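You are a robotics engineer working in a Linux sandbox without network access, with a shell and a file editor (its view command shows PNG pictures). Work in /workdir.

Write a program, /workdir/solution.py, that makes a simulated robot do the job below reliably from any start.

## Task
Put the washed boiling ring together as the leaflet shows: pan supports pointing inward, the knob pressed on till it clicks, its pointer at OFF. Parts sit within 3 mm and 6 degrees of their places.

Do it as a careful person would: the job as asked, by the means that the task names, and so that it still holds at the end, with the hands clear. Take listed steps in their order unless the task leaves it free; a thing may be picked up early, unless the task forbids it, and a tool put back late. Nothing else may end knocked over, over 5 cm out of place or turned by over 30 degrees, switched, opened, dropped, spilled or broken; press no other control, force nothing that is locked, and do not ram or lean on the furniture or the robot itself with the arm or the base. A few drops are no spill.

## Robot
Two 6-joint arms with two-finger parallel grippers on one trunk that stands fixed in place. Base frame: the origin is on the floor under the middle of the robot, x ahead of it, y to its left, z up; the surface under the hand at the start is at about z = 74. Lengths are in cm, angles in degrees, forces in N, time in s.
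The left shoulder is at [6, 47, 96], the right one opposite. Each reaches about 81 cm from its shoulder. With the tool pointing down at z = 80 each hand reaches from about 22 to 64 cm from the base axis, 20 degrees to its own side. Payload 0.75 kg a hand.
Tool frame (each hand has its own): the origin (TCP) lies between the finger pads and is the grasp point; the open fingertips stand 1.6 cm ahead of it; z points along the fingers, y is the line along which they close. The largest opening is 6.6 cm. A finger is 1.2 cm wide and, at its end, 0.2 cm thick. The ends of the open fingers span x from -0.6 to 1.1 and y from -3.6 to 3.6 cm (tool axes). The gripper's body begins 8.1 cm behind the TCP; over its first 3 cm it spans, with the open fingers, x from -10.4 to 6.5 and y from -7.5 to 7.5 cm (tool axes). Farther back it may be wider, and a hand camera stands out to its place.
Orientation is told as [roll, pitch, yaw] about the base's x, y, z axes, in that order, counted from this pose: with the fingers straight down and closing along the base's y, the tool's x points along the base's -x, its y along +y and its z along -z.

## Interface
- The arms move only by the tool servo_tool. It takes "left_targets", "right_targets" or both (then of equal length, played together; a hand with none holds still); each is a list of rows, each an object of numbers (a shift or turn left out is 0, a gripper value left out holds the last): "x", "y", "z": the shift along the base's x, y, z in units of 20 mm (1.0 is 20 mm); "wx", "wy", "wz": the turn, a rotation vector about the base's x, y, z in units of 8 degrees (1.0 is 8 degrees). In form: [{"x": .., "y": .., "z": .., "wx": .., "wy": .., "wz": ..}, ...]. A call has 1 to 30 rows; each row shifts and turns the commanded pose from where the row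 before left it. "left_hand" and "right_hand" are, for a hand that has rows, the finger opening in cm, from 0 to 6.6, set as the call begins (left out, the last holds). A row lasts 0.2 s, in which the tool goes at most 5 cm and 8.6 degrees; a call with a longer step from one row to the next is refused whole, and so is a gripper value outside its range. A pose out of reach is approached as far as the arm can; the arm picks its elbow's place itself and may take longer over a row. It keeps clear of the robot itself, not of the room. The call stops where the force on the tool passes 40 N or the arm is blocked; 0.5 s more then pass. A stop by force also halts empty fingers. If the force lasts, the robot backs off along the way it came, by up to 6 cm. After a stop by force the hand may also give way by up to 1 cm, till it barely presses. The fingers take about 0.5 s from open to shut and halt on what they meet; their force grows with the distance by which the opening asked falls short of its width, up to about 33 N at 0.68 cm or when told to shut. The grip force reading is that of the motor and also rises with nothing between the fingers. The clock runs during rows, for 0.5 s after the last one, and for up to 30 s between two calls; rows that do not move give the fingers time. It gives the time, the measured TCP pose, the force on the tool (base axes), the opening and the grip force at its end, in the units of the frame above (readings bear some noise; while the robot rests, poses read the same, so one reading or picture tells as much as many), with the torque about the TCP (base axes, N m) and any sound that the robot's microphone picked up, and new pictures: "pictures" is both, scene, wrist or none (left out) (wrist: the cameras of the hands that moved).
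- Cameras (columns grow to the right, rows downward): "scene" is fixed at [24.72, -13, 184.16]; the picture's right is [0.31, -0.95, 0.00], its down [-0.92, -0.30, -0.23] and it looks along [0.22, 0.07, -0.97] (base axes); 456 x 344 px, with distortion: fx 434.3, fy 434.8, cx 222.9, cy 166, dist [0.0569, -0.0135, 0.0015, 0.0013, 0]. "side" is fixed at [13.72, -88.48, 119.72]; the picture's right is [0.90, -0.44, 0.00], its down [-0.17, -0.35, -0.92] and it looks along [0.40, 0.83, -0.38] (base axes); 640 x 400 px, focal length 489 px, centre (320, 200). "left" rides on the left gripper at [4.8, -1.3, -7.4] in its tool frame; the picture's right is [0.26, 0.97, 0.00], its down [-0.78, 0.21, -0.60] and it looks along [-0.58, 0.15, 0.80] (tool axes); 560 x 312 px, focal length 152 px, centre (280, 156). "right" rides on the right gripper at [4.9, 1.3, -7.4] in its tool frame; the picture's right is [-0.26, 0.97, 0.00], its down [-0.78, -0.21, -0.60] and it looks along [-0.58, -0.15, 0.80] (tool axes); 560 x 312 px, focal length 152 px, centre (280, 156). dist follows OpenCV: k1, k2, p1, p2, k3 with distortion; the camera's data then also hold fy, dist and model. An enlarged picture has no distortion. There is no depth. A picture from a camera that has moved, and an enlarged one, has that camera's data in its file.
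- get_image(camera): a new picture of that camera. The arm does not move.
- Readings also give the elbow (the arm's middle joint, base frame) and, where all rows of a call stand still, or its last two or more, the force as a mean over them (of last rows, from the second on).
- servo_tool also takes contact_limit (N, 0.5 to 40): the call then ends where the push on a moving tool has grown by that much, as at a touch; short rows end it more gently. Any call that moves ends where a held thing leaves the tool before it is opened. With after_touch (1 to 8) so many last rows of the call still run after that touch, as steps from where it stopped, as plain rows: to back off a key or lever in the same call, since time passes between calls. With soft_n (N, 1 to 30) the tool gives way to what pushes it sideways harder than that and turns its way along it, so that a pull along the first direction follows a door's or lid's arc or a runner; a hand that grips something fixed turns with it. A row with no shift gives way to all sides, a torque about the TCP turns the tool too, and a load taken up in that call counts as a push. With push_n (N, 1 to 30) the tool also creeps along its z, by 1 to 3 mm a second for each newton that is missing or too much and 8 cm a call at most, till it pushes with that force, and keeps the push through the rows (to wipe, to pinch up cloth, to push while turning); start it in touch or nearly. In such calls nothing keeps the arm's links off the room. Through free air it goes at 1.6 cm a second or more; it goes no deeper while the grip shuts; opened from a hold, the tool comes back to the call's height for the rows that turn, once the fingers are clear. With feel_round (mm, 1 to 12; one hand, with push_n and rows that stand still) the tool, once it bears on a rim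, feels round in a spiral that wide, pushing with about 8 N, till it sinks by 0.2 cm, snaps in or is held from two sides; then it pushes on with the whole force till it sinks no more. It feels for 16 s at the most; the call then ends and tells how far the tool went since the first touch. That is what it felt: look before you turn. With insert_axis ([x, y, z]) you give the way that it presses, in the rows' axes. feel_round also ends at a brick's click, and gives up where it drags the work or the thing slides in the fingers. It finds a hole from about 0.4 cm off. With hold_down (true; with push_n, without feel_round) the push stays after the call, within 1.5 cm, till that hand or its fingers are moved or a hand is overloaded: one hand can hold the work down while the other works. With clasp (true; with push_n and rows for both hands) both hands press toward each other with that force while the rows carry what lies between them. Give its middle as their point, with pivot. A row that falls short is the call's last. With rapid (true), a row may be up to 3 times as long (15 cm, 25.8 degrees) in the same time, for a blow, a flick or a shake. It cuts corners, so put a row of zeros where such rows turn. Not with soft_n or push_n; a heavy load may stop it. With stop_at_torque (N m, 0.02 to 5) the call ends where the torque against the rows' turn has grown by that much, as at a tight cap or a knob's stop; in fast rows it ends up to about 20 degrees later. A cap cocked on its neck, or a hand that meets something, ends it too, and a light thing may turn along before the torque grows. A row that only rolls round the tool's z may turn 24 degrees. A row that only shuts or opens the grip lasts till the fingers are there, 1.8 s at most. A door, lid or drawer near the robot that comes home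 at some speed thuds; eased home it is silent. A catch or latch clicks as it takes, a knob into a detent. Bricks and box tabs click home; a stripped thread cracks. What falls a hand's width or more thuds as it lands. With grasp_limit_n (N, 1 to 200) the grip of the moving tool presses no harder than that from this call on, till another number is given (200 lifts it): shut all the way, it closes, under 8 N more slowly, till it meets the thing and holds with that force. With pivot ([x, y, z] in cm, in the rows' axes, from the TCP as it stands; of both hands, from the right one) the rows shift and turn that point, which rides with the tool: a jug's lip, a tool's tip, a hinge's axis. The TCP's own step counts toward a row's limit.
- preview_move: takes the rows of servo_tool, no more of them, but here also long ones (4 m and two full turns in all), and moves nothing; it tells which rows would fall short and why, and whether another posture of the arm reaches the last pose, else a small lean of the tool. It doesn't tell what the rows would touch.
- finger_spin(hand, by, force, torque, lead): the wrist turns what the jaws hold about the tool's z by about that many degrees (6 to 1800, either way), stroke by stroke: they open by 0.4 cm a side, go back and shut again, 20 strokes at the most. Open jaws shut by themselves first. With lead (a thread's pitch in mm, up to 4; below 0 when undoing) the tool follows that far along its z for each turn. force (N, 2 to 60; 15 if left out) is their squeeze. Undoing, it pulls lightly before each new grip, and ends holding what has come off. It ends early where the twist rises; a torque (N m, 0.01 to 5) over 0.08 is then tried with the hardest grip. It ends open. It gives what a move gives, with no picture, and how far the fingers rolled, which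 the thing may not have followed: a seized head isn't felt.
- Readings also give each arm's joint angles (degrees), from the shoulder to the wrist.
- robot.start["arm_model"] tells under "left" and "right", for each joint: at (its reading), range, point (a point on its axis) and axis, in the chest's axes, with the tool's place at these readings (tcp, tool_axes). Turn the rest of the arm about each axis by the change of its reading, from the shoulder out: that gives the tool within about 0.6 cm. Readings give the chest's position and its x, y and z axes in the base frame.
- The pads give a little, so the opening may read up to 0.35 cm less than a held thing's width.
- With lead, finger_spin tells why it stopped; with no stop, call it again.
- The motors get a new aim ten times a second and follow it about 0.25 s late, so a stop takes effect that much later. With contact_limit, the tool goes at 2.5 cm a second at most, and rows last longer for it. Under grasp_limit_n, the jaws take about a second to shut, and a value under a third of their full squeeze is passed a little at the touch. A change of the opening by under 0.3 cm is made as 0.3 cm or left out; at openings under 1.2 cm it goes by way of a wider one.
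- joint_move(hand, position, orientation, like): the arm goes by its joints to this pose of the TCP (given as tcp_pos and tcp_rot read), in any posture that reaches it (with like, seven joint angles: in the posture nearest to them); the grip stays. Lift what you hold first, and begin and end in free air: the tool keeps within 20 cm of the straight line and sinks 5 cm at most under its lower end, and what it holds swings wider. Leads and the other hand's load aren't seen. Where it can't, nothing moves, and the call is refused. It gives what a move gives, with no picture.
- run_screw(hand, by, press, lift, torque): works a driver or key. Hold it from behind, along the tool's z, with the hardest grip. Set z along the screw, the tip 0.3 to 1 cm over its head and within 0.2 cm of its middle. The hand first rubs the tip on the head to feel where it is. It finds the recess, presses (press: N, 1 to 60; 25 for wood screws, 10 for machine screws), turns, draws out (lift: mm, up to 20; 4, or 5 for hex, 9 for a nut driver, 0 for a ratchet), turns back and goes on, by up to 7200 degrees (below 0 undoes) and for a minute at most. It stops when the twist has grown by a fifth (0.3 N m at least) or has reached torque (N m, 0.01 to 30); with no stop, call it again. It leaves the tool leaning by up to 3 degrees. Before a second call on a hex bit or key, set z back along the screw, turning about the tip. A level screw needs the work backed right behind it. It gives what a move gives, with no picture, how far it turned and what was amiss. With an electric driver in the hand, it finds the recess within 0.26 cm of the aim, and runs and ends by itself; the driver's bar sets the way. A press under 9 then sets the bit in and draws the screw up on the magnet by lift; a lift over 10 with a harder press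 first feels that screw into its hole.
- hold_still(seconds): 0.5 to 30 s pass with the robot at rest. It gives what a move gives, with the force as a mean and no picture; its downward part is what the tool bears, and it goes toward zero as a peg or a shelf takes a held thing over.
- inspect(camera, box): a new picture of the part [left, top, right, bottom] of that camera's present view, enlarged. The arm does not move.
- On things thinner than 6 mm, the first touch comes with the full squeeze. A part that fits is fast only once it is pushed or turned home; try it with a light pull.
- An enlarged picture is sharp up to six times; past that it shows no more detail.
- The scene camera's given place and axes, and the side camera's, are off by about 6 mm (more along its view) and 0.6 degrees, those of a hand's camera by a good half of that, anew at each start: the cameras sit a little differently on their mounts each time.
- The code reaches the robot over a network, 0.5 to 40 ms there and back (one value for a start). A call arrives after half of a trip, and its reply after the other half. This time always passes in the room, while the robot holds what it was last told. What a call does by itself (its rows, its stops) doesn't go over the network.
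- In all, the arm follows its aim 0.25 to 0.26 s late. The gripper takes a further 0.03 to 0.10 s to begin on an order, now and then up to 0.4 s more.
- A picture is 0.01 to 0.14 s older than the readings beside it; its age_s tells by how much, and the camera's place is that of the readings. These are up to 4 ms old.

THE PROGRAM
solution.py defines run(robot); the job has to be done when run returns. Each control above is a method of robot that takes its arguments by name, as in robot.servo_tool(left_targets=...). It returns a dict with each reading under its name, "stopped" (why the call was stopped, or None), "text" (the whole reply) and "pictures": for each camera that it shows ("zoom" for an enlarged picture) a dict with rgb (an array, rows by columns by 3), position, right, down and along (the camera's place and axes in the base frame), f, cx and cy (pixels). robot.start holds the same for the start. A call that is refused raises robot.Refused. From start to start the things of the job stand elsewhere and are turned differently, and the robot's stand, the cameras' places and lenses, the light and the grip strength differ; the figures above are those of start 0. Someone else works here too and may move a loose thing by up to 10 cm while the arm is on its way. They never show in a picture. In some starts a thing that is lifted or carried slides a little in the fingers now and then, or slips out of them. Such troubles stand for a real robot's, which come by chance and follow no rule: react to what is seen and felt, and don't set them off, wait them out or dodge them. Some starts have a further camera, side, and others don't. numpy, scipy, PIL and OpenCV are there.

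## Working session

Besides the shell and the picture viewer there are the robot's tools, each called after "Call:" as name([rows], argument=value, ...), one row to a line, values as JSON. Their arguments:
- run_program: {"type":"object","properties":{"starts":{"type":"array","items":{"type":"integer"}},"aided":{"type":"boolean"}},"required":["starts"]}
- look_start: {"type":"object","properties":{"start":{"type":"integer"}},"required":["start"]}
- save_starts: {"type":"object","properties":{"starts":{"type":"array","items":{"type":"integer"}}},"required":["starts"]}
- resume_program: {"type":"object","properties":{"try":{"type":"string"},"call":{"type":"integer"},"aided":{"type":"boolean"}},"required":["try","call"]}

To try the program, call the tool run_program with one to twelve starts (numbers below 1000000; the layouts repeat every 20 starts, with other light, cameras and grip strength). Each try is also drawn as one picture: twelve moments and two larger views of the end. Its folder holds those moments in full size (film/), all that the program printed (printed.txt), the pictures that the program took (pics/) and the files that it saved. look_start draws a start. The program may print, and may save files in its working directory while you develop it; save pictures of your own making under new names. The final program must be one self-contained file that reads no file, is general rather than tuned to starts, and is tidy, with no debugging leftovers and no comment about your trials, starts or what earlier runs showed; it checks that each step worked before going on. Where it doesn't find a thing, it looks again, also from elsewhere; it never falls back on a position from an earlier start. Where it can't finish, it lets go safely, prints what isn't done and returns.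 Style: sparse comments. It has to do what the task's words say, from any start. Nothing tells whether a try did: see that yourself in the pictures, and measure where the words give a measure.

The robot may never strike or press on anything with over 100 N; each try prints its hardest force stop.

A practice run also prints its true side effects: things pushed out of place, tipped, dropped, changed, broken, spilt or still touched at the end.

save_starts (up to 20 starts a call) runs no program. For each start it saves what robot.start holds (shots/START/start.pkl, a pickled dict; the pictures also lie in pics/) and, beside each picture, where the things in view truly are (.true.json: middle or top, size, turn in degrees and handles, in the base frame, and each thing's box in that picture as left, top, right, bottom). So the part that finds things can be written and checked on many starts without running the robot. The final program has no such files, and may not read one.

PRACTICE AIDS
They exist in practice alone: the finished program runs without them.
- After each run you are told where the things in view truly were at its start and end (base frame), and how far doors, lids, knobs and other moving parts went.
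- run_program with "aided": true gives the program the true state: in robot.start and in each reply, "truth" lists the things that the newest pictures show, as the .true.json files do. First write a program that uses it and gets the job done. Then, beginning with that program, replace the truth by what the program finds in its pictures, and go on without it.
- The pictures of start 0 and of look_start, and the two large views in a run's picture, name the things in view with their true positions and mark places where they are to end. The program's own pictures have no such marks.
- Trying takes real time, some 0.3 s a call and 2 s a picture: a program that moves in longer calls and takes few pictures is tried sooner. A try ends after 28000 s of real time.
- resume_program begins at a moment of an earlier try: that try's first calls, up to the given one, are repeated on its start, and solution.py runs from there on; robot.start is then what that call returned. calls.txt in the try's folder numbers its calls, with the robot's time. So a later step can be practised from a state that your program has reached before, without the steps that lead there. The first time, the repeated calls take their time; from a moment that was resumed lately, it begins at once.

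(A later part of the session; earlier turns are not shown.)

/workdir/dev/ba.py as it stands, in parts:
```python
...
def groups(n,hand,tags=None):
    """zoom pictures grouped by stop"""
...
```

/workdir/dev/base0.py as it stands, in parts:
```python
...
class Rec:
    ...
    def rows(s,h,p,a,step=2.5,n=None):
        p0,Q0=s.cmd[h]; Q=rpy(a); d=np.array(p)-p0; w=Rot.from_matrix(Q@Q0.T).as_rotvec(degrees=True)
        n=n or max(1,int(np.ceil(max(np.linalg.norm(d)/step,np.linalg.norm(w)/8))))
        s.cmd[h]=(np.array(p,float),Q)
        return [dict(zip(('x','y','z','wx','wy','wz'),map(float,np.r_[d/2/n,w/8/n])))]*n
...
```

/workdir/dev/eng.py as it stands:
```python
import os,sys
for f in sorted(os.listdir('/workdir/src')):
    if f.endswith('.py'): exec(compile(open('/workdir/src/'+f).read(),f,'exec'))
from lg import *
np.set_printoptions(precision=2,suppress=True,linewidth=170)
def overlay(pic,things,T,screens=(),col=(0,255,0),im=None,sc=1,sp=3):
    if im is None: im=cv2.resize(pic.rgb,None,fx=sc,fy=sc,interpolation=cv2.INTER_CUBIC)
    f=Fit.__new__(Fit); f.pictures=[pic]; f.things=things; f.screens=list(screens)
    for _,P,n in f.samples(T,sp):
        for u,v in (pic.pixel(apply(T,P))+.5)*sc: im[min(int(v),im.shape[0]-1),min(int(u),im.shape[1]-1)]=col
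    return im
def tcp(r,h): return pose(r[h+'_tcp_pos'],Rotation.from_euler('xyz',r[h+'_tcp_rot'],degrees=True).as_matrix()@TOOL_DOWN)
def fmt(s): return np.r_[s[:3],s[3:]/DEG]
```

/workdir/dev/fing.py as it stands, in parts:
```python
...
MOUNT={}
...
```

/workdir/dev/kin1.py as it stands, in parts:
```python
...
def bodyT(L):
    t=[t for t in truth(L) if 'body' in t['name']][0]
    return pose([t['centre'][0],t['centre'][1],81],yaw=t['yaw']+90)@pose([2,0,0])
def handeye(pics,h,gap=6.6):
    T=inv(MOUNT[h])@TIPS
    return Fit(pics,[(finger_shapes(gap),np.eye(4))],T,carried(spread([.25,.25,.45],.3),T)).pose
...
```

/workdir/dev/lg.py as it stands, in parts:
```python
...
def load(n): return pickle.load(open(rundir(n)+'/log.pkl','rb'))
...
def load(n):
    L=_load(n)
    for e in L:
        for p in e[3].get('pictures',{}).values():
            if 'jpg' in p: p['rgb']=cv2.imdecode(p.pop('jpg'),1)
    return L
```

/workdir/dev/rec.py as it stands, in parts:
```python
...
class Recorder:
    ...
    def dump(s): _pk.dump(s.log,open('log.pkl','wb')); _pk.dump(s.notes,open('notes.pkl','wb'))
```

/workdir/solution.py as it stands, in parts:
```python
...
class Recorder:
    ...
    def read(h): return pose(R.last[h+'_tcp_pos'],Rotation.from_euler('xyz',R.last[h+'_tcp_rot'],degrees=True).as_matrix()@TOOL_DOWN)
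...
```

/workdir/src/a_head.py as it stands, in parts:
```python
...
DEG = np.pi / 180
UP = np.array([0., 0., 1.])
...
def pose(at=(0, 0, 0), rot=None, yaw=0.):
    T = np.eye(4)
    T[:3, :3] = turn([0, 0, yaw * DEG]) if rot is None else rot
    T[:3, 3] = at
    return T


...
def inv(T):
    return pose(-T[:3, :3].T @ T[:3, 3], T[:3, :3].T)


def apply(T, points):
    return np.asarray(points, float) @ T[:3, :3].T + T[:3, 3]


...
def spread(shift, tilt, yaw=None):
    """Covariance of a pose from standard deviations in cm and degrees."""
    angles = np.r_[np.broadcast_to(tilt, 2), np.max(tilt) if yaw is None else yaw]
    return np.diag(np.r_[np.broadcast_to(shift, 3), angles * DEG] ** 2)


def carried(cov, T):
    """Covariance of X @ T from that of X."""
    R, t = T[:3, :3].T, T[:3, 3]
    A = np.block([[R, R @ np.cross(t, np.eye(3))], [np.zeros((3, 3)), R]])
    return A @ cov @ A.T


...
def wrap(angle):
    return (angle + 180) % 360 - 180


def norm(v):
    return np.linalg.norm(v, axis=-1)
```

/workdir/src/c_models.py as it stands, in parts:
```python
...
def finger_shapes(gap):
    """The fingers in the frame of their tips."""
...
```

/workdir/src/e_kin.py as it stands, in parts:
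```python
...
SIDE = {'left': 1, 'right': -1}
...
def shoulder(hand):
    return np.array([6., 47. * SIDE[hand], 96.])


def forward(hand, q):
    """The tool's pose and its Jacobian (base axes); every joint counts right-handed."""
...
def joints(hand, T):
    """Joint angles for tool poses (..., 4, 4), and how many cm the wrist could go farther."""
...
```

```bash
cd /workdir/dev; cat > kin2.py <<'E'
from ba import *
from fing import MOUNT
from kin1 import bodyT, handeye
out={}
for n in ('009_start0','009_start5','009_start13','009_start3'):
    L=load(n); B=bodyT(L)
    for h in ('right','left'):
        G=groups(n,h); Es=[handeye(g[0][:3],h) for g in G[:6]]; E=Es[0].copy(); E[:3,3]=np.median([e[:3,3] for e in Es],0)
        print(n,h,'E sd',np.std([e[:3,3] for e in Es],0)); rows=[]
        for ps,r,i in G:
            A=tcp(r,h)@TIPS; T=E@inv(A)@B; scr=[(finger_shapes(6.6),E)]
            c=carried(spread(.6,3),inv(A)@B)
            f=Fit(ps[:1],[BODY],T,c,scr); f=Fit(ps[:3],[BODY],f.pose,carried(spread(.3,1),inv(A)@B),scr)
            W=inv(f.pose)@E; Bt=B@W; cv=carried(f.cov,W)
            qr=np.array(r[h+'_joint angles'])[[0,1,3,4,5,6]]*[-SIDE[h],1,1,-SIDE[h],1,-SIDE[h]]*DEG
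            rows.append((joints(h,tcp(r,h))[0],A,W,cv,f.match,f.count,i,f.pose,qr))
            if n=='009_start5': print(i,A[:3,3].round(),'q',(rows[-1][0]/DEG).round(),Bt[:3,3]-A[:3,3],Rotation.from_matrix(Bt[:3,:3]@A[:3,:3].T).as_rotvec()/DEG,round(f.match,2),f.count,fmt(np.sqrt(np.diag(cv)))[[2,3]])
        out[n,h]=(B,E,rows)
pickle.dump(out,open('kin2.pkl','wb'))
E
time python kin2.py
```

```text
009_start0 right E sd [0.01 0.01 0.01]
009_start0 left E sd [0.   0.   0.01]
009_start5 right E sd [0.   0.01 0.01]
112 [ 52. -12.  95.] q [ 35.  30.  67.   7.  61. 105.] [-0.12 -0.08  0.22] [ 0.34  0.08 -0.4 ] 0.83 692 [0.02 0.09]
116 [46. -0. 91.] q [ 51.  30.  84. -10.  24.  13.] [-0.19  0.19  0.19] [ 0.05  0.18 -0.49] 0.83 917 [0.01 0.06]
120 [ 41. -12.  91.] q [ 52.  12. 113. -47.  22. -67.] [-0.33  0.08  0.11] [ 0.26 -0.42 -0.6 ] 0.76 794 [0.03 0.07]
124 [ 49. -10.  92.] q [  39.   21.   94.   16.   28. -102.] [-0.49  0.2   0.15] [-0.19 -0.76 -1.01] 0.78 780 [0.02 0.1 ]
128 [ 59. -15.  96.] q [ 21.  44.  46.  33.  73. -57.] [-0.14 -0.21  0.22] [-0.28 -0.03 -0.71] 0.78 722 [0.04 0.09]
132 [41. -7. 94.] q [46. 29. 70.  4. 71. 25.] [-0.33  0.11  0.2 ] [-0.03 -0.02 -0.62] 0.81 875 [0.02 0.1 ]
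136 [ 41. -16.  91.] q [ 34.  11. 110.  30.  34. -26.] [-0.47  0.29 -0.06] [-0.02 -0.39 -0.94] 0.77 737 [0.03 0.08]
141 [54. -4. 94.] q [ 40.  42.  50.   5.  61. 110.] [-0.09 -0.02  0.2 ] [ 0.48  0.05 -0.39] 0.83 1005 [0.02 0.06]
145 [50. -3. 95.] q [42. 40. 52.  8. 66. 82.] [-0.14  0.09  0.25] [ 0.15  0.17 -0.42] 0.81 941 [0.01 0.06]
149 [52. -6. 93.] q [29. 45. 51. 38. 71. 77.] [-0.11 -0.03  0.18] [ 0.28  0.12 -0.44] 0.84 1181 [0.01 0.06]
154 [46. -3. 93.] q [  43.   46.   42.   13.   83. -106.] [-0.23  0.08  0.17] [ 0.04 -0.3  -0.58] 0.81 1068 [0.01 0.06]
158 [43.  2. 89.] q [ 63.  39.  71. -40.  49. -78.] [-0.26  0.22  0.13] [ 0.16 -0.38 -0.58] 0.81 1096 [0.01 0.06]
163 [37. -3. 95.] q [58. 31. 63. -7. 77. 90.] [-0.32  0.2   0.16] [ 0.21  0.16 -0.52] 0.86 741 [0.02 0.07]
168 [46. -3. 96.] q [  43.   38.   52.   15.   75. -118.] [-0.19  0.11  0.34] [-0.15 -0.25 -0.57] 0.79 868 [0.02 0.09]
173 [47. -7. 90.] q [44. 38. 62.  2. 68.  4.] [-0.24  0.02  0.12] [-0.01 -0.15 -0.65] 0.83 854 [0.02 0.05]
177 [52. -4. 92.] q [41. 38. 62.  7. 51. 23.] [-0.09  0.08  0.12] [-0.02  0.13 -0.54] 0.81 750 [0.01 0.08]
181 [ 39. -11.  90.] q [ 47.  10. 117.   7.  13.   9.] [-0.43  0.29 -0.02] [ 0.23 -0.26 -0.95] 0.83 813 [0.02 0.07]
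185 [43.  3. 89.] q [ 64.  48.  51. -32.  68. -94.] [-0.27  0.21  0.12] [ 0.27 -0.42 -0.51] 0.81 1079 [0.01 0.07]
190 [47. -8. 92.] q [ 47.  25.  84. -14.  43.  68.] [-0.2   0.06  0.22] [ 0.07  0.27 -0.44] 0.84 825 [0.02 0.07]
194 [47. -1. 93.] q [45. 33. 71. 15. 44.  2.] [-0.18  0.13  0.16] [ 0.15  0.02 -0.49] 0.8 927 [0.01 0.07]
198 [43. -1. 93.] q [49. 36. 61.  5. 65. 21.] [-0.23  0.14  0.18] [ 0.1   0.27 -0.53] 0.78 822 [0.01 0.09]
202 [51. -4. 88.] q [ 41.  36.  77.  20.  33. -53.] [-0.14  0.07  0.1 ] [-0.13 -0.03 -0.6 ] 0.83 842 [0.01 0.03]
206 [41. -2. 94.] q [ 60.  36.  61. -22.  73.  32.] [-0.29  0.16  0.21] [ 0.18  0.16 -0.55] 0.81 927 [0.01 0.07]
210 [53. -0. 93.] q [45. 41. 57.  0. 48.  0.] [-0.03  0.11  0.22] [-0.03  0.33 -0.63] 0.8 739 [0.02 0.08]
009_start5 left E sd [0. 0. 0.]
5 [50. 11. 91.] q [-32.  23.  95. -37.  29. -76.] [-0.17 -0.02 -0.05] [ 0.38 -0.21  0.85] 0.9 1007 [0.01 0.05]
9 [44.  9. 95.] q [-34.  29.  74. -31.  67. -24.] [-0.12  0.02 -0.3 ] [ 1.61 -0.51  1.58] 0.88 928 [0.01 0.08]
14 [45.  8. 91.] q [-38.  42.  55. -20.  83. 110.] [-0.06 -0.03 -0.2 ] [ 1.82 -1.32  1.93] 0.9 1072 [0.01 0.05]
18 [42.  7. 94.] q [-47.  41.  47.  -2.  93.  96.] [ 0.02 -0.12  0.06] [ 0.96 -2.13  1.97] 0.89 925 [0.02 0.06]
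23 [47.  3. 88.] q [-50.  33.  82.  14.  30. -20.] [-0.36 -0.61  0.22] [-0.87 -0.83  0.13] 0.88 996 [0.01 0.04]
27 [39.  8. 94.] q [-50.  16.  93.  -0.  46. -44.] [-0.23 -0.23  0.22] [-0.16 -1.1   0.9 ] 0.88 876 [0.02 0.08]
32 [39.  9. 93.] q [-47.  19.  88.  -8.  58. 120.] [-0.14 -0.02  0.04] [ 0.45 -1.36  1.35] 0.89 809 [0.02 0.07]
36 [48. 16. 92.] q [-24.  28.  82. -36.  64.  14.] [-0.09  0.04 -0.48] [ 1.87 -0.01  1.24] 0.86 753 [0.04 0.07]
40 [52. 10. 93.] q [-38.  31.  71.  -5.  55. 106.] [-0.04 -0.14  0.08] [ 0.29 -1.32  1.44] 0.85 803 [0.02 0.09]
45 [35. -3. 96.] q [-72.  41.  50.  36.  83. -30.] [-0.41 -0.59  0.53] [-1.73 -2.29  0.36] 0.9 752 [0.02 0.07]
49 [41.  1. 91.] q [-62.  35.  70.  29.  61.  -2.] [-0.27 -0.61  0.29] [-1.29 -1.9   0.31] 0.89 815 [0.01 0.05]
54 [40.  9. 92.] q [ -62.   23.   91.   43.   58. -140.] [-0.24 -0.53  0.33] [-1.59 -1.93 -0.41] 0.89 686 [0.01 0.06]
59 [38.  9. 95.] q [-51.   8. 107.   9.  26. -21.] [-0.45 -0.33  0.26] [-0.95 -0.71  0.03] 0.92 865 [0.02 0.07]
63 [46.  6. 90.] q [-48.  29.  80.   6.  47.  36.] [-0.17 -0.35  0.18] [-0.17 -1.33  0.8 ] 0.87 979 [0.01 0.04]
67 [45.  5. 89.] q [-49.  32.  76.   5.  51.  44.] [-0.15 -0.34  0.13] [-0.14 -1.4   0.97] 0.89 904 [0.01 0.04]
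71 [47. 15. 95.] q [-34.  22.  81. -14.  60.  28.] [-0.05 -0.02 -0.06] [ 0.79 -1.2   1.43] 0.84 918 [0.02 0.06]
75 [41.  9. 93.] q [-44.  22.  84.  -9.  56. -40.] [-0.07 -0.11  0.07] [ 0.42 -1.07  1.28] 0.84 834 [0.02 0.08]
79 [48. 10. 94.] q [-38.  29.  73. -13.  59.  74.] [-0.04 -0.07  0.02] [ 0.74 -1.06  1.56] 0.87 986 [0.01 0.06]
83 [44.  9. 92.] q [-49.  31.  71.  11.  69.  85.] [ 0.01 -0.14  0.22] [-0.15 -1.99  1.15] 0.88 1015 [0.02 0.07]
88 [47.  8. 88.] q [-48.  30.  84.  19.  41. -72.] [-0.17 -0.47  0.25] [-0.89 -1.31  0.26] 0.9 968 [0.01 0.05]
93 [44.  2. 94.] q [-48.  28.  75.  -8.  47.  54.] [-0.28 -0.34  0.11] [ 0.04 -0.97  1.23] 0.9 784 [0.01 0.06]
97 [44.  7. 90.] q [-48.  31.  74.   5.  59. -46.] [-0.04 -0.24  0.06] [-0.2  -1.77  1.13] 0.87 787 [0.01 0.08]
101 [35.  1. 91.] q [-65.  20.  97.  40.  34. -83.] [-0.76 -0.64  0.32] [-1.56 -0.58 -0.41] 0.88 841 [0.01 0.06]
106 [44.  7. 91.] q [-55.  30.  78.  24.  58.  60.] [-0.14 -0.42  0.31] [-0.91 -1.9   0.38] 0.87 1041 [0.01 0.06]
009_start13 right E sd [0.   0.   0.01]
009_start13 left E sd [0.01 0.   0.02]
009_start3 right E sd [0.1  0.07 0.28]
009_start3 left E sd [0.   0.   0.01]
real	1m17.411s
user	1m15.946s
sys	0m1.568s
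```

View /workdir/start0/pics/000_side.png

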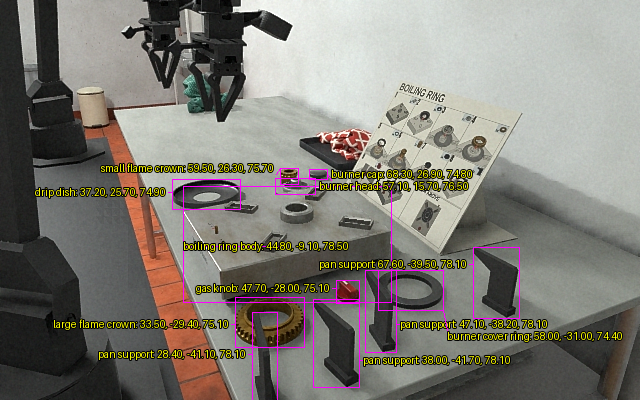

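View /workdir/start0/pics/000_scene.png

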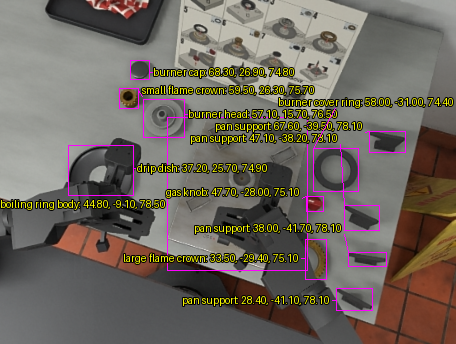

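```bash
cd /workdir/dev; cat > kin3.py <<'E'
from eng import *
D=pickle.load(open('kin2.pkl','rb'))
def feats(h,q,A,prev,kinds):
    T,J=forward(h,q); tip=A[:3,3]; J=J.copy(); J[:3]+=np.cross(J[3:].T,tip-T[:3,3]).T
    F=[];S=[];N=[]
    def add(n,col,sd): F.append(col);S.append(sd);N.append(n)
    for j in range(6): add(f'o{j}',J[:,j]*DEG,3)
    for k in range(3):
        e=np.eye(3)[k]; add(f'bt{k}',np.r_[e,0,0,0],.1)
    add('byaw',np.r_[np.cross(UP,tip-[50,0,81]),UP]*DEG,.5)
    if 'g' in kinds:
        add('g1',J[:,1]*DEG*np.sin(q[1]+.2),2); add('g12',J[:,1]*DEG*np.sin(q[1]+q[2]),2); add('g2',J[:,2]*DEG*np.sin(q[1]+q[2]),2)
        for j in (1,2,3,4): add(f'gh{j}',J[:,j]*DEG*(np.cross(J[3:,j],T[:3,2])@-UP),2)
    if 'b' in kinds:
        for j in range(6): add(f'b{j}',J[:,j]*DEG*np.sign(q[j]-prev[j]),.5)
    if 's' in kinds:
        for j in range(6): add(f's{j}',J[:,j]*DEG*np.sin(q[j]),1); add(f'c{j}',J[:,j]*DEG*np.cos(q[j]),1)
    if 'k' in kinds:
        for j in range(6): add(f'k{j}',J[:,j]*DEG*q[j],1)
    if 't' in kinds:
        for k in range(3): e=A[:3,k]; add(f'tt{k}',np.r_[e,0,0,0],.2); add(f'tr{k}',np.r_[0,0,0,e]*DEG,.5)
    if 'w' in kinds:
        for k in range(3): e=np.eye(3)[k]; add(f'wt{k}',np.r_[e,0,0,0],.5); add(f'wr{k}',np.r_[np.cross(e,tip-shoulder(h)),e]*DEG,1)
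    if 'l' in kinds:
        Tq=pose(shoulder(h))
        for j in range(5):
            a=J[3:,j]; b=J[3:,j+1]; n=np.cross(a,b)
            if norm(n)<.1: n=np.cross(a,UP)
            n/=norm(n); add(f'tw{j}',np.r_[0,0,0,n]*DEG,1); add(f'tl{j}',np.r_[n,0,0,0],.3); add(f'ta{j}',np.r_[a,0,0,0],.3)
    return np.array(F).T,np.array(S),N
def fit(key,kinds,show=False):
    B,E,rows=D[key]; h=key[1]; X=[];Y=[]; prev=rows[0][0]
    for q,A,W,cv,m,c,i,P,qr in rows:
        Bt=B@W; y=np.r_[Bt[:3,3]-A[:3,3],Rotation.from_matrix(Bt[:3,:3]@A[:3,:3].T).as_rotvec()]
        F,S,N=feats(h,q,A,prev,kinds); prev=q
        if m>.6: X.append(F);Y.append(y)
    w=np.r_[[1/.04]*3,[1/(.12*DEG)]*3]; X=np.array(X)*w[:,None];Y=np.array(Y)*w
    def solve(x,y): x=x.reshape(-1,x.shape[-1]); return np.linalg.solve(x.T@x+np.diag(1/S**2),x.T@y.ravel())
    p=solve(X,Y); loo=np.array([(Y[i]-X[i]@solve(np.delete(X,i,0),np.delete(Y,i,0)))/w for i in range(len(X))])
    if show: print(' '.join(f'{n}={v:.2f}' for n,v in zip(N,p)))
    return fmt(np.sqrt((loo**2).mean(0))),fmt(np.sqrt(((Y/w)**2).mean(0)))
if __name__=='__main__':
  for key in D:
    print(key,len(D[key][2]),'raw',fit(key,'')[1])
    for kinds in ('','t','tg','tb','ts','tk','tw','tl','tgb','tgbs','tgbslw'): print('  ',kinds.ljust(8),fit(key,kinds)[0])
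E
python kin3.py
```

```text
('009_start0', 'right') 24 raw [0.28 0.19 0.57 2.67 1.3  0.94]
            [0.14 0.12 0.09 0.22 0.22 0.14]
   t        [0.12 0.12 0.09 0.23 0.22 0.15]
   tg       [0.1  0.12 0.1  0.23 0.28 0.17]
   tb       [0.13 0.11 0.1  0.24 0.22 0.13]
   ts       [0.11 0.11 0.08 0.25 0.23 0.2 ]
   tk       [0.11 0.11 0.08 0.26 0.22 0.18]
   tw       [0.11 0.08 0.06 0.13 0.15 0.11]
   tl       [0.09 0.09 0.07 0.17 0.16 0.15]
   tgb      [0.11 0.11 0.1  0.24 0.27 0.15]
   tgbs     [0.09 0.11 0.1  0.24 0.26 0.17]
   tgbslw   [0.07 0.06 0.05 0.18 0.16 0.13]
('009_start0', 'left') 24 raw [0.18 0.17 0.3  2.17 1.73 1.86]
            [0.06 0.08 0.06 0.11 0.22 0.11]
   t        [0.07 0.07 0.06 0.1  0.13 0.08]
   tg       [0.06 0.06 0.06 0.09 0.11 0.08]
   tb       [0.07 0.07 0.06 0.09 0.13 0.08]
   ts       [0.04 0.04 0.06 0.08 0.12 0.1 ]
   tk       [0.03 0.04 0.06 0.08 0.12 0.1 ]
   tw       [0.07 0.07 0.05 0.08 0.1  0.08]
   tl       [0.04 0.04 0.06 0.1  0.12 0.07]
   tgb      [0.07 0.07 0.06 0.09 0.11 0.08]
   tgbs     [0.04 0.04 0.06 0.08 0.11 0.1 ]
   tgbslw   [0.04 0.04 0.06 0.09 0.1  0.08]
('009_start5', 'right') 24 raw [0.26 0.15 0.18 0.2  0.28 0.61]
            [0.12 0.08 0.08 0.18 0.29 0.17]
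   t        [0.12 0.09 0.08 0.13 0.2  0.15]
   tg       [0.1  0.09 0.07 0.15 0.23 0.15]
   tb       [0.12 0.09 0.08 0.13 0.21 0.15]
   ts       [0.08 0.08 0.06 0.13 0.21 0.14]
   tk       [0.07 0.08 0.06 0.13 0.2  0.15]
   tw       [0.12 0.09 0.08 0.14 0.2  0.15]
   tl       [0.08 0.08 0.08 0.14 0.21 0.15]
   tgb      [0.11 0.09 0.07 0.16 0.24 0.15]
   tgbs     [0.08 0.08 0.07 0.12 0.22 0.13]
   tgbslw   [0.07 0.07 0.06 0.16 0.19 0.17]
('009_start5', 'left') 24 raw [0.25 0.34 0.24 1.02 1.39 1.11]
            [0.07 0.07 0.06 0.09 0.09 0.08]
   t        [0.07 0.06 0.06 0.08 0.09 0.07]
   tg       [0.08 0.06 0.05 0.08 0.09 0.07]
   tb       [0.07 0.06 0.06 0.08 0.1  0.08]
   ts       [0.04 0.04 0.05 0.09 0.09 0.08]
   tk       [0.03 0.04 0.05 0.08 0.09 0.09]
   tw       [0.07 0.06 0.06 0.08 0.09 0.07]
   tl       [0.07 0.06 0.06 0.08 0.1  0.08]
   tgb      [0.08 0.06 0.06 0.09 0.1  0.09]
   tgbs     [0.04 0.04 0.06 0.1  0.09 0.09]
   tgbslw   [0.04 0.04 0.06 0.09 0.1  0.09]
('009_start13', 'right') 24 raw [0.2  0.33 0.49 2.09 1.44 0.86]
            [0.09 0.11 0.09 0.14 0.19 0.15]
   t        [0.09 0.11 0.09 0.14 0.17 0.15]
   tg       [0.07 0.11 0.08 0.15 0.2  0.15]
   tb       [0.09 0.11 0.08 0.13 0.18 0.16]
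   ts       [0.08 0.08 0.08 0.16 0.16 0.16]
   tk       [0.07 0.08 0.08 0.16 0.16 0.16]
   tw       [0.09 0.09 0.08 0.11 0.17 0.13]
   tl       [0.07 0.08 0.07 0.13 0.15 0.15]
   tgb      [0.08 0.11 0.09 0.15 0.21 0.16]
   tgbs     [0.08 0.09 0.08 0.16 0.17 0.17]
   tgbslw   [0.06 0.06 0.07 0.13 0.17 0.16]
('009_start13', 'left') 24 raw [0.42 0.16 0.56 1.94 1.26 2.37]
            [0.07 0.07 0.09 0.14 0.12 0.13]
   t        [0.07 0.06 0.09 0.14 0.11 0.11]
   tg       [0.07 0.06 0.09 0.16 0.11 0.12]
   tb       [0.07 0.06 0.09 0.14 0.11 0.11]
   ts       [0.05 0.05 0.08 0.17 0.11 0.15]
   tk       [0.04 0.05 0.08 0.15 0.11 0.13]
   tw       [0.08 0.06 0.08 0.14 0.1  0.1 ]
   tl       [0.08 0.06 0.09 0.13 0.1  0.1 ]
   tgb      [0.08 0.06 0.09 0.16 0.11 0.13]
   tgbs     [0.05 0.05 0.09 0.17 0.11 0.16]
   tgbslw   [0.05 0.05 0.06 0.15 0.1  0.13]
('009_start3', 'right') 24 raw [0.38 0.94 0.32 0.7  2.77 1.13]
            [0.12 0.14 0.11 0.17 0.2  0.15]
   t        [0.12 0.14 0.11 0.17 0.2  0.15]
   tg       [0.11 0.12 0.09 0.21 0.24 0.15]
   tb       [0.12 0.14 0.1  0.17 0.21 0.15]
   ts       [0.1  0.12 0.08 0.19 0.21 0.16]
   tk       [0.1  0.12 0.09 0.19 0.21 0.16]
   tw       [0.11 0.11 0.09 0.14 0.17 0.14]
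   tl       [0.07 0.07 0.07 0.14 0.2  0.17]
   tgb      [0.12 0.12 0.09 0.22 0.24 0.15]
   tgbs     [0.11 0.12 0.09 0.21 0.21 0.16]
   tgbslw   [0.07 0.08 0.08 0.16 0.19 0.16]
('009_start3', 'left') 24 raw [0.18 0.32 0.34 1.32 1.21 1.29]
            [0.05 0.08 0.06 0.16 0.13 0.1 ]
   t        [0.04 0.06 0.06 0.1  0.09 0.07]
   tg       [0.05 0.07 0.05 0.11 0.1  0.07]
   tb       [0.05 0.07 0.06 0.1  0.1  0.08]
   ts       [0.03 0.04 0.05 0.11 0.08 0.09]
   tk       [0.03 0.04 0.05 0.11 0.09 0.09]
   tw       [0.05 0.07 0.06 0.11 0.09 0.07]
   tl       [0.04 0.06 0.06 0.1  0.1  0.07]
   tgb      [0.05 0.07 0.05 0.1  0.1  0.08]
   tgbs     [0.03 0.05 0.06 0.1  0.08 0.1 ]
   tgbslw   [0.03 0.05 0.06 0.09 0.11 0.09]
```

```bash
cd /workdir/dev; cat > kin4.py <<'E'
from kin3 import *
for kinds in ('t','tk'):
  for key in sorted(D,key=lambda k:k[1]): print(key[0][4:],key[1],end=' '); fit(key,kinds,True)
for key in list(D)[:4]:
    B,E,rows=D[key]; dq=np.array([wrap((r[8]-r[0])/DEG) for r in rows]); print(key,dq.mean(0),dq.std(0))
    e=np.array([ (forward(key[1],r[8])[0]@TIPS)[:3,3]-r[1][:3,3] for r in rows]); print(e.mean(0),e.std(0))
E
python kin4.py
```

```text
start0 left o0=-0.78 o1=0.16 o2=-0.14 o3=2.68 o4=0.81 o5=-0.02 bt0=0.20 bt1=-0.19 bt2=0.18 byaw=-0.54 tt0=-0.01 tr0=-0.04 tt1=-0.04 tr1=0.24 tt2=0.02 tr2=0.00
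start5 left o0=-0.88 o1=-0.00 o2=0.27 o3=2.06 o4=-1.28 o5=-2.72 bt0=-0.15 bt1=0.16 bt2=0.06 byaw=-0.08 tt0=-0.02 tr0=0.03 tt1=-0.03 tr1=0.07 tt2=-0.07 tr2=-0.07
start13 left o0=0.53 o1=-0.08 o2=-0.38 o3=-2.77 o4=-0.84 o5=4.05 bt0=-0.43 bt1=0.45 bt2=-0.02 byaw=0.08 tt0=-0.01 tr0=0.04 tt1=-0.02 tr1=0.10 tt2=-0.13 tr2=0.11
start3 left o0=0.86 o1=-0.28 o2=0.09 o3=-2.46 o4=0.04 o5=3.08 bt0=-0.14 bt1=0.14 bt2=-0.05 byaw=0.12 tt0=-0.04 tr0=0.18 tt1=-0.03 tr1=0.04 tt2=-0.08 tr2=0.09
start0 right o0=-1.01 o1=-0.53 o2=-0.08 o3=3.22 o4=-0.48 o5=-1.94 bt0=-0.19 bt1=-0.18 bt2=-0.30 byaw=-0.42 tt0=-0.03 tr0=-0.08 tt1=0.01 tr1=-0.01 tt2=-0.26 tr2=-0.05
start5 right o0=0.12 o1=-0.29 o2=0.13 o3=0.02 o4=-0.07 o5=-0.00 bt0=-0.04 bt1=-0.00 bt2=-0.14 byaw=-0.72 tt0=-0.03 tr0=0.07 tt1=0.02 tr1=0.28 tt2=-0.09 tr2=-0.00
start13 right o0=-0.94 o1=-0.40 o2=0.15 o3=2.88 o4=-0.36 o5=-0.94 bt0=-0.15 bt1=-0.17 bt2=-0.13 byaw=0.07 tt0=-0.02 tr0=0.08 tt1=0.02 tr1=0.05 tt2=-0.15 tr2=-0.03
start3 right o0=-1.32 o1=-0.35 o2=-0.05 o3=2.36 o4=2.60 o5=-1.09 bt0=0.27 bt1=0.23 bt2=-0.31 byaw=1.06 tt0=-0.03 tr0=-0.13 tt1=0.03 tr1=-0.05 tt2=-0.10 tr2=-0.03
start0 left o0=-0.21 o1=-0.56 o2=-0.87 o3=2.71 o4=1.02 o5=-0.04 bt0=0.20 bt1=-0.19 bt2=0.14 byaw=-0.55 k0=0.58 k1=0.69 k2=0.62 k3=-0.27 k4=0.16 k5=0.00 tt0=-0.01 tr0=-0.03 tt1=-0.04 tr1=0.22 tt2=0.27 tr2=0.00
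start5 left o0=-0.30 o1=-0.93 o2=-0.40 o3=2.05 o4=-1.23 o5=-2.72 bt0=-0.07 bt1=0.08 bt2=0.01 byaw=-0.08 k0=0.72 k1=0.81 k2=0.67 k3=-0.14 k4=0.27 k5=-0.01 tt0=-0.02 tr0=0.02 tt1=-0.03 tr1=0.06 tt2=0.21 tr2=-0.07
start13 left o0=1.01 o1=-0.85 o2=-1.15 o3=-2.78 o4=-0.88 o5=4.06 bt0=-0.37 bt1=0.39 bt2=-0.08 byaw=0.08 k0=0.58 k1=0.82 k2=0.63 k3=-0.12 k4=0.36 k5=-0.00 tt0=0.00 tr0=0.02 tt1=-0.02 tr1=0.10 tt2=0.09 tr2=0.11
start3 left o0=1.23 o1=-0.93 o2=-0.80 o3=-2.46 o4=-0.09 o5=3.08 bt0=-0.10 bt1=0.11 bt2=-0.09 byaw=0.12 k0=0.46 k1=0.82 k2=0.68 k3=-0.03 k4=0.37 k5=0.01 tt0=-0.03 tr0=0.17 tt1=-0.03 tr1=0.05 tt2=0.10 tr2=0.09
start0 right o0=-1.54 o1=-1.20 o2=-0.74 o3=3.21 o4=-0.33 o5=-1.95 bt0=-0.14 bt1=-0.13 bt2=-0.27 byaw=-0.43 k0=0.71 k1=0.77 k2=0.50 k3=-0.04 k4=0.19 k5=-0.01 tt0=-0.02 tr0=-0.08 tt1=0.01 tr1=-0.02 tt2=0.04 tr2=-0.05
start5 right o0=-0.53 o1=-1.17 o2=-0.14 o3=0.00 o4=0.03 o5=0.03 bt0=0.02 bt1=0.06 bt2=-0.22 byaw=-0.71 k0=0.82 k1=0.61 k2=0.40 k3=-0.05 k4=0.26 k5=-0.00 tt0=-0.02 tr0=0.06 tt1=0.02 tr1=0.27 tt2=0.20 tr2=-0.00
start13 right o0=-1.54 o1=-1.04 o2=-0.06 o3=2.86 o4=-0.29 o5=-0.92 bt0=-0.12 bt1=-0.13 bt2=-0.15 byaw=0.07 k0=0.74 k1=0.40 k2=0.32 k3=-0.07 k4=0.22 k5=-0.02 tt0=-0.01 tr0=0.07 tt1=0.02 tr1=0.04 tt2=0.12 tr2=-0.03
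start3 right o0=-1.87 o1=-0.63 o2=-0.50 o3=2.34 o4=2.43 o5=-1.07 bt0=0.25 bt1=0.21 bt2=-0.23 byaw=1.06 k0=0.68 k1=0.20 k2=0.38 k3=-0.14 k4=0.41 k5=-0.02 tt0=-0.02 tr0=-0.16 tt1=0.03 tr1=-0.05 tt2=0.16 tr2=-0.03
('009_start0', 'right') [ 0.    0.03 -0.03  0.01  0.03 -0.03] [0.03 0.03 0.06 0.08 0.07 0.07]
[ 0.    0.01 -0.01] [0.03 0.02 0.03]
('009_start0', 'left') [ 0.01  0.01  0.01 -0.02 -0.01  0.07] [0.03 0.05 0.09 0.06 0.08 0.07]
[ 0.    0.   -0.02] [0.04 0.03 0.05]
('009_start5', 'right') [-0.    0.02 -0.02  0.01  0.02 -0.05] [0.04 0.05 0.08 0.08 0.09 0.08]
[ 0.01 -0.   -0.  ] [0.03 0.02 0.04]
('009_start5', 'left') [ 0.    0.02 -0.04 -0.01  0.04  0.06] [0.03 0.04 0.05 0.07 0.05 0.08]
[ 0.01  0.   -0.  ] [0.03 0.02 0.04]
```

```bash
cd /workdir/dev; python - <<'E'
s=open('kin3.py').read()
s=s.replace("    if 'w' in kinds:","""    if 'S' in kinds:
        cam=apply(A,[4.4,0,-8.85]); add('scale%',np.r_[(cam-Bc[0])/100,0,0,0],2)
    if 'w' in kinds:""").replace("B,E,rows=D[key]; h=key[1]","B,E,rows=D[key]; Bc[0]=B[:3,3]; h=key[1]").replace("def feats","Bc=[0]\ndef feats")
open('kin3.py','w').write(s)
E
cat > kin4.py <<'E'
from kin3 import *
for kinds in ('tS',):
  for key in sorted(D,key=lambda k:k[1]): print(key[0][4:],key[1],end=' '); fit(key,kinds,True)
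for key in D:
    for kinds in ('tS','tSg','tSb','tSk','tSw','tSl'): print('  ',kinds.ljust(8),fit(key,kinds)[0],end='' if kinds not in('tSb','tSl') else '\n')
E
python kin4.py
```

```text
start0 left o0=-0.77 o1=0.07 o2=-0.10 o3=2.69 o4=0.89 o5=-0.02 bt0=0.30 bt1=-0.29 bt2=0.02 byaw=-0.55 tt0=-0.07 tr0=-0.04 tt1=-0.03 tr1=0.23 tt2=0.17 tr2=0.00 scale%=1.25
start5 left o0=-0.86 o1=-0.22 o2=0.50 o3=2.05 o4=-1.28 o5=-2.74 bt0=-0.00 bt1=0.01 bt2=-0.08 byaw=-0.11 tt0=-0.08 tr0=0.02 tt1=-0.02 tr1=0.06 tt2=0.15 tr2=-0.07 scale%=1.43
start13 left o0=0.56 o1=-0.18 o2=-0.31 o3=-2.77 o4=-0.79 o5=4.05 bt0=-0.32 bt1=0.34 bt2=-0.13 byaw=0.05 tt0=-0.06 tr0=0.03 tt1=-0.02 tr1=0.09 tt2=0.10 tr2=0.11 scale%=1.43
start3 left o0=0.88 o1=-0.39 o2=0.19 o3=-2.46 o4=0.06 o5=3.07 bt0=-0.04 bt1=0.04 bt2=-0.15 byaw=0.10 tt0=-0.08 tr0=0.18 tt1=-0.02 tr1=0.03 tt2=0.11 tr2=0.09 scale%=1.16
start0 right o0=-1.01 o1=-0.55 o2=-0.10 o3=3.21 o4=-0.42 o5=-1.94 bt0=-0.17 bt1=-0.16 bt2=-0.32 byaw=-0.43 tt0=-0.07 tr0=-0.09 tt1=0.02 tr1=-0.02 tt2=-0.02 tr2=-0.05 scale%=1.06
start5 right o0=0.13 o1=-0.25 o2=-0.00 o3=-0.00 o4=0.04 o5=0.02 bt0=-0.01 bt1=0.03 bt2=-0.22 byaw=-0.72 tt0=-0.08 tr0=0.07 tt1=0.02 tr1=0.26 tt2=0.12 tr2=-0.00 scale%=1.23
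start13 right o0=-0.93 o1=-0.36 o2=0.03 o3=2.85 o4=-0.26 o5=-0.92 bt0=-0.13 bt1=-0.14 bt2=-0.20 byaw=0.06 tt0=-0.07 tr0=0.08 tt1=0.02 tr1=0.04 tt2=0.05 tr2=-0.03 scale%=1.17
start3 right o0=-1.31 o1=-0.28 o2=-0.18 o3=2.34 o4=2.69 o5=-1.07 bt0=0.29 bt1=0.25 bt2=-0.37 byaw=1.05 tt0=-0.08 tr0=-0.14 tt1=0.03 tr1=-0.06 tt2=0.07 tr2=-0.03 scale%=1.08
   tS       [0.1  0.11 0.08 0.24 0.22 0.16]   tSg      [0.1  0.11 0.09 0.24 0.26 0.17]   tSb      [0.11 0.11 0.09 0.24 0.22 0.14]
   tSk      [0.11 0.11 0.08 0.26 0.22 0.19]   tSw      [0.08 0.07 0.05 0.13 0.15 0.13]   tSl      [0.07 0.06 0.05 0.18 0.16 0.16]
   tS       [0.03 0.03 0.06 0.1  0.13 0.07]   tSg      [0.03 0.03 0.06 0.09 0.11 0.07]   tSb      [0.03 0.04 0.06 0.09 0.13 0.07]
   tSk      [0.03 0.04 0.06 0.08 0.11 0.08]   tSw      [0.03 0.03 0.04 0.08 0.1  0.06]   tSl      [0.03 0.03 0.05 0.11 0.12 0.07]
   tS       [0.08 0.09 0.06 0.13 0.2  0.16]   tSg      [0.08 0.08 0.07 0.13 0.2  0.15]   tSb      [0.08 0.09 0.07 0.13 0.21 0.16]
   tSk      [0.08 0.08 0.06 0.13 0.2  0.16]   tSw      [0.07 0.09 0.06 0.13 0.2  0.17]   tSl      [0.07 0.07 0.07 0.14 0.22 0.16]
   tS       [0.03 0.04 0.05 0.08 0.09 0.07]   tSg      [0.03 0.04 0.05 0.08 0.09 0.07]   tSb      [0.03 0.04 0.05 0.08 0.1  0.07]
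   tSk      [0.04 0.04 0.05 0.08 0.1  0.08]   tSw      [0.03 0.04 0.05 0.08 0.09 0.07]   tSl      [0.04 0.04 0.05 0.08 0.1  0.08]
   tS       [0.06 0.09 0.08 0.14 0.17 0.16]   tSg      [0.07 0.08 0.09 0.15 0.18 0.15]   tSb      [0.06 0.09 0.08 0.15 0.18 0.16]
   tSk      [0.07 0.08 0.08 0.16 0.16 0.16]   tSw      [0.05 0.07 0.07 0.11 0.16 0.14]   tSl      [0.06 0.07 0.07 0.13 0.15 0.15]
   tS       [0.03 0.05 0.08 0.14 0.1  0.11]   tSg      [0.03 0.05 0.08 0.15 0.1  0.11]   tSb      [0.03 0.05 0.08 0.13 0.1  0.11]
   tSk      [0.03 0.05 0.08 0.15 0.11 0.1 ]   tSw      [0.03 0.04 0.06 0.14 0.09 0.1 ]   tSl      [0.04 0.04 0.07 0.13 0.1  0.1 ]
   tS       [0.09 0.14 0.1  0.17 0.21 0.17]   tSg      [0.11 0.11 0.09 0.21 0.22 0.15]   tSb      [0.09 0.14 0.1  0.18 0.21 0.17]
   tSk      [0.1  0.12 0.08 0.2  0.21 0.17]   tSw      [0.06 0.11 0.08 0.14 0.17 0.17]   tSl      [0.06 0.07 0.07 0.14 0.2  0.17]
   tS       [0.02 0.04 0.05 0.1  0.09 0.07]   tSg      [0.02 0.04 0.05 0.11 0.09 0.07]   tSb      [0.02 0.04 0.05 0.1  0.09 0.07]
   tSk      [0.02 0.04 0.05 0.11 0.09 0.07]   tSw      [0.02 0.04 0.05 0.11 0.09 0.07]   tSl      [0.02 0.04 0.06 0.1  0.1  0.07]
```

```bash
cd /workdir/dev; cat > t1.py <<'E'
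from kin3 import *
import json
for s in range(0,20,4):
    t=json.load(open(glob.glob(f'/workdir/shots/{s}/pics/*scene*.true.json')[0]))
    t=t if isinstance(t,list) else t.get('things',t)
    print([(x['name'][-8:],x['size']) for x in t][:12])
for key in sorted(D,key=lambda k:k[1])[4:]: print(key[0][4:],key[1],end=' '); fit(key,'tSwl',True)
for key in D: print(key,np.round([r[4] for r in D[key][2]],2))
E
python t1.py
```

```text
[('ing body', [26.0, 34.0, 9.0]), (' support', [8.5, 2.0, 8.3]), (' support', [8.5, 2.0, 8.3]), (' support', [8.5, 2.0, 8.3]), (' support', [8.5, 2.0, 8.3]), ('rip dish', [16.4, 16.4, 1.8]), ('ner head', [10.4, 10.4, 5.0]), ('me crown', [10.4, 10.4, 2.2]), ('ver ring', [11.0, 11.0, 0.9]), ('me crown', [4.6, 4.6, 3.4]), ('rner cap', [5.0, 5.0, 1.7]), ('gas knob', [3.8, 3.8, 2.2])]
[('ing body', [26.0, 34.0, 9.0]), (' support', [8.5, 2.0, 8.3]), (' support', [8.5, 2.0, 8.3]), (' support', [8.5, 2.0, 8.3]), (' support', [8.5, 2.0, 8.3]), ('rip dish', [16.4, 16.4, 1.8]), ('ner head', [10.4, 10.4, 5.0]), ('me crown', [10.4, 10.4, 2.2]), ('ver ring', [11.0, 11.0, 0.9]), ('me crown', [4.6, 4.6, 3.4]), ('rner cap', [5.0, 5.0, 1.7]), ('gas knob', [3.8, 3.8, 2.2])]
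[('ing body', [26.0, 34.0, 9.0]), (' support', [8.5, 2.0, 8.3]), (' support', [8.5, 2.0, 8.3]), (' support', [8.5, 2.0, 8.3]), (' support', [8.5, 2.0, 8.3]), ('rip dish', [16.4, 16.4, 1.8]), ('ner head', [10.4, 10.4, 5.0]), ('me crown', [10.4, 10.4, 2.2]), ('ver ring', [11.0, 11.0, 0.9]), ('me crown', [4.6, 4.6, 3.4]), ('rner cap', [5.0, 5.0, 1.7]), ('gas knob', [3.8, 3.8, 2.2])]
[('ing body', [26.0, 34.0, 9.0]), (' support', [8.5, 2.0, 8.3]), (' support', [8.5, 2.0, 8.3]), (' support', [8.5, 2.0, 8.3]), (' support', [8.5, 2.0, 8.3]), ('rip dish', [16.4, 16.4, 1.8]), ('ner head', [10.4, 10.4, 5.0]), ('me crown', [10.4, 10.4, 2.2]), ('ver ring', [11.0, 11.0, 0.9]), ('me crown', [4.6, 4.6, 3.4]), ('rner cap', [5.0, 5.0, 1.7]), ('gas knob', [3.8, 3.8, 2.2])]
[('ing body', [26.0, 34.0, 9.0]), (' support', [8.5, 2.0, 8.3]), (' support', [8.5, 2.0, 8.3]), (' support', [8.5, 2.0, 8.3]), (' support', [8.5, 2.0, 8.3]), ('rip dish', [16.4, 16.4, 1.8]), ('ner head', [10.4, 10.4, 5.0]), ('me crown', [10.4, 10.4, 2.2]), ('ver ring', [11.0, 11.0, 0.9]), ('me crown', [4.6, 4.6, 3.4]), ('rner cap', [5.0, 5.0, 1.7]), ('gas knob', [3.8, 3.8, 2.2])]
start0 right o0=-1.29 o1=-0.46 o2=-0.28 o3=2.76 o4=-0.53 o5=-2.24 bt0=-0.01 bt1=0.01 bt2=-0.02 byaw=-0.35 tt0=-0.10 tr0=-0.05 tt1=0.04 tr1=0.03 tt2=-0.13 tr2=-0.06 scale%=1.62 wt0=-0.20 wr0=0.24 wt1=0.19 wr1=0.43 wt2=-0.42 wr2=-0.14 tw0=-0.09 tl0=0.03 ta0=-0.15 tw1=0.09 tl1=-0.03 ta1=0.09 tw2=-0.15 tl2=-0.19 ta2=0.09 tw3=-0.17 tl3=-0.01 ta3=-0.09 tw4=-0.08 tl4=0.19 ta4=0.00
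start5 right o0=-0.47 o1=-0.24 o2=0.05 o3=-0.06 o4=-0.08 o5=-0.11 bt0=-0.02 bt1=0.00 bt2=-0.00 byaw=-0.44 tt0=-0.08 tr0=0.08 tt1=0.01 tr1=0.28 tt2=0.10 tr2=-0.00 scale%=0.98 wt0=-0.44 wr0=-0.01 wt1=0.08 wr1=0.05 wt2=-0.08 wr2=-0.05 tw0=0.05 tl0=-0.10 ta0=-0.03 tw1=-0.05 tl1=0.10 ta1=0.19 tw2=-0.40 tl2=-0.11 ta2=0.19 tw3=-0.20 tl3=-0.05 ta3=0.13 tw4=-0.17 tl4=0.14 ta4=-0.04
start13 right o0=-1.01 o1=-0.53 o2=0.08 o3=2.50 o4=-0.30 o5=-1.37 bt0=-0.01 bt1=-0.01 bt2=-0.01 byaw=-0.07 tt0=-0.06 tr0=0.10 tt1=0.02 tr1=0.02 tt2=0.16 tr2=-0.04 scale%=1.12 wt0=-0.24 wr0=0.15 wt1=-0.20 wr1=0.42 wt2=-0.14 wr2=-0.11 tw0=-0.17 tl0=0.05 ta0=-0.05 tw1=0.17 tl1=-0.05 ta1=0.07 tw2=-0.14 tl2=-0.14 ta2=0.07 tw3=-0.20 tl3=0.01 ta3=0.14 tw4=0.13 tl4=-0.04 ta4=0.06
start3 right o0=-1.12 o1=-0.67 o2=0.02 o3=1.79 o4=2.58 o5=-1.34 bt0=0.01 bt1=-0.01 bt2=-0.00 byaw=0.40 tt0=-0.05 tr0=-0.06 tt1=0.02 tr1=-0.04 tt2=0.26 tr2=-0.04 scale%=0.64 wt0=0.29 wr0=0.14 wt1=-0.25 wr1=0.56 wt2=-0.09 wr2=-0.12 tw0=-0.06 tl0=-0.06 ta0=-0.03 tw1=0.06 tl1=0.06 ta1=0.12 tw2=-0.38 tl2=-0.00 ta2=0.12 tw3=-0.10 tl3=0.12 ta3=0.28 tw4=-0.14 tl4=0.12 ta4=0.14
('009_start0', 'right') [0.85 0.76 0.75 0.85 0.8  0.8  0.81 0.79 0.83 0.75 0.82 0.79 0.81 0.81 0.79 0.85 0.85 0.76 0.79 0.8  0.85 0.82 0.78 0.84]
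('009_start0', 'left') [0.89 0.9  0.89 0.94 0.87 0.9  0.88 0.88 0.91 0.84 0.86 0.83 0.87 0.87 0.89 0.87 0.91 0.85 0.89 0.9  0.9  0.85 0.88 0.88]
('009_start5', 'right') [0.83 0.83 0.76 0.78 0.78 0.81 0.77 0.83 0.81 0.84 0.81 0.81 0.86 0.79 0.83 0.81 0.83 0.81 0.84 0.8  0.78 0.83 0.81 0.8 ]
('009_start5', 'left') [0.9  0.88 0.9  0.89 0.88 0.88 0.89 0.86 0.85 0.9  0.89 0.89 0.92 0.87 0.89 0.84 0.84 0.87 0.88 0.9  0.9  0.87 0.88 0.87]
('009_start13', 'right') [0.88 0.92 0.86 0.86 0.85 0.87 0.83 0.89 0.88 0.91 0.88 0.89 0.88 0.87 0.89 0.9  0.88 0.91 0.92 0.87 0.88 0.88 0.89 0.9 ]
('009_start13', 'left') [0.86 0.8  0.83 0.84 0.84 0.82 0.84 0.84 0.83 0.78 0.85 0.86 0.8  0.84 0.84 0.83 0.79 0.83 0.79 0.83 0.83 0.79 0.8  0.83]
('009_start3', 'right') [0.87 0.9  0.83 0.82 0.85 0.87 0.87 0.89 0.9  0.9  0.87 0.88 0.86 0.89 0.88 0.88 0.85 0.89 0.87 0.88 0.87 0.88 0.86 0.9 ]
('009_start3', 'left') [0.88 0.87 0.85 0.88 0.83 0.89 0.86 0.86 0.85 0.89 0.87 0.86 0.85 0.81 0.83 0.83 0.8  0.84 0.88 0.85 0.85 0.81 0.86 0.84]
```

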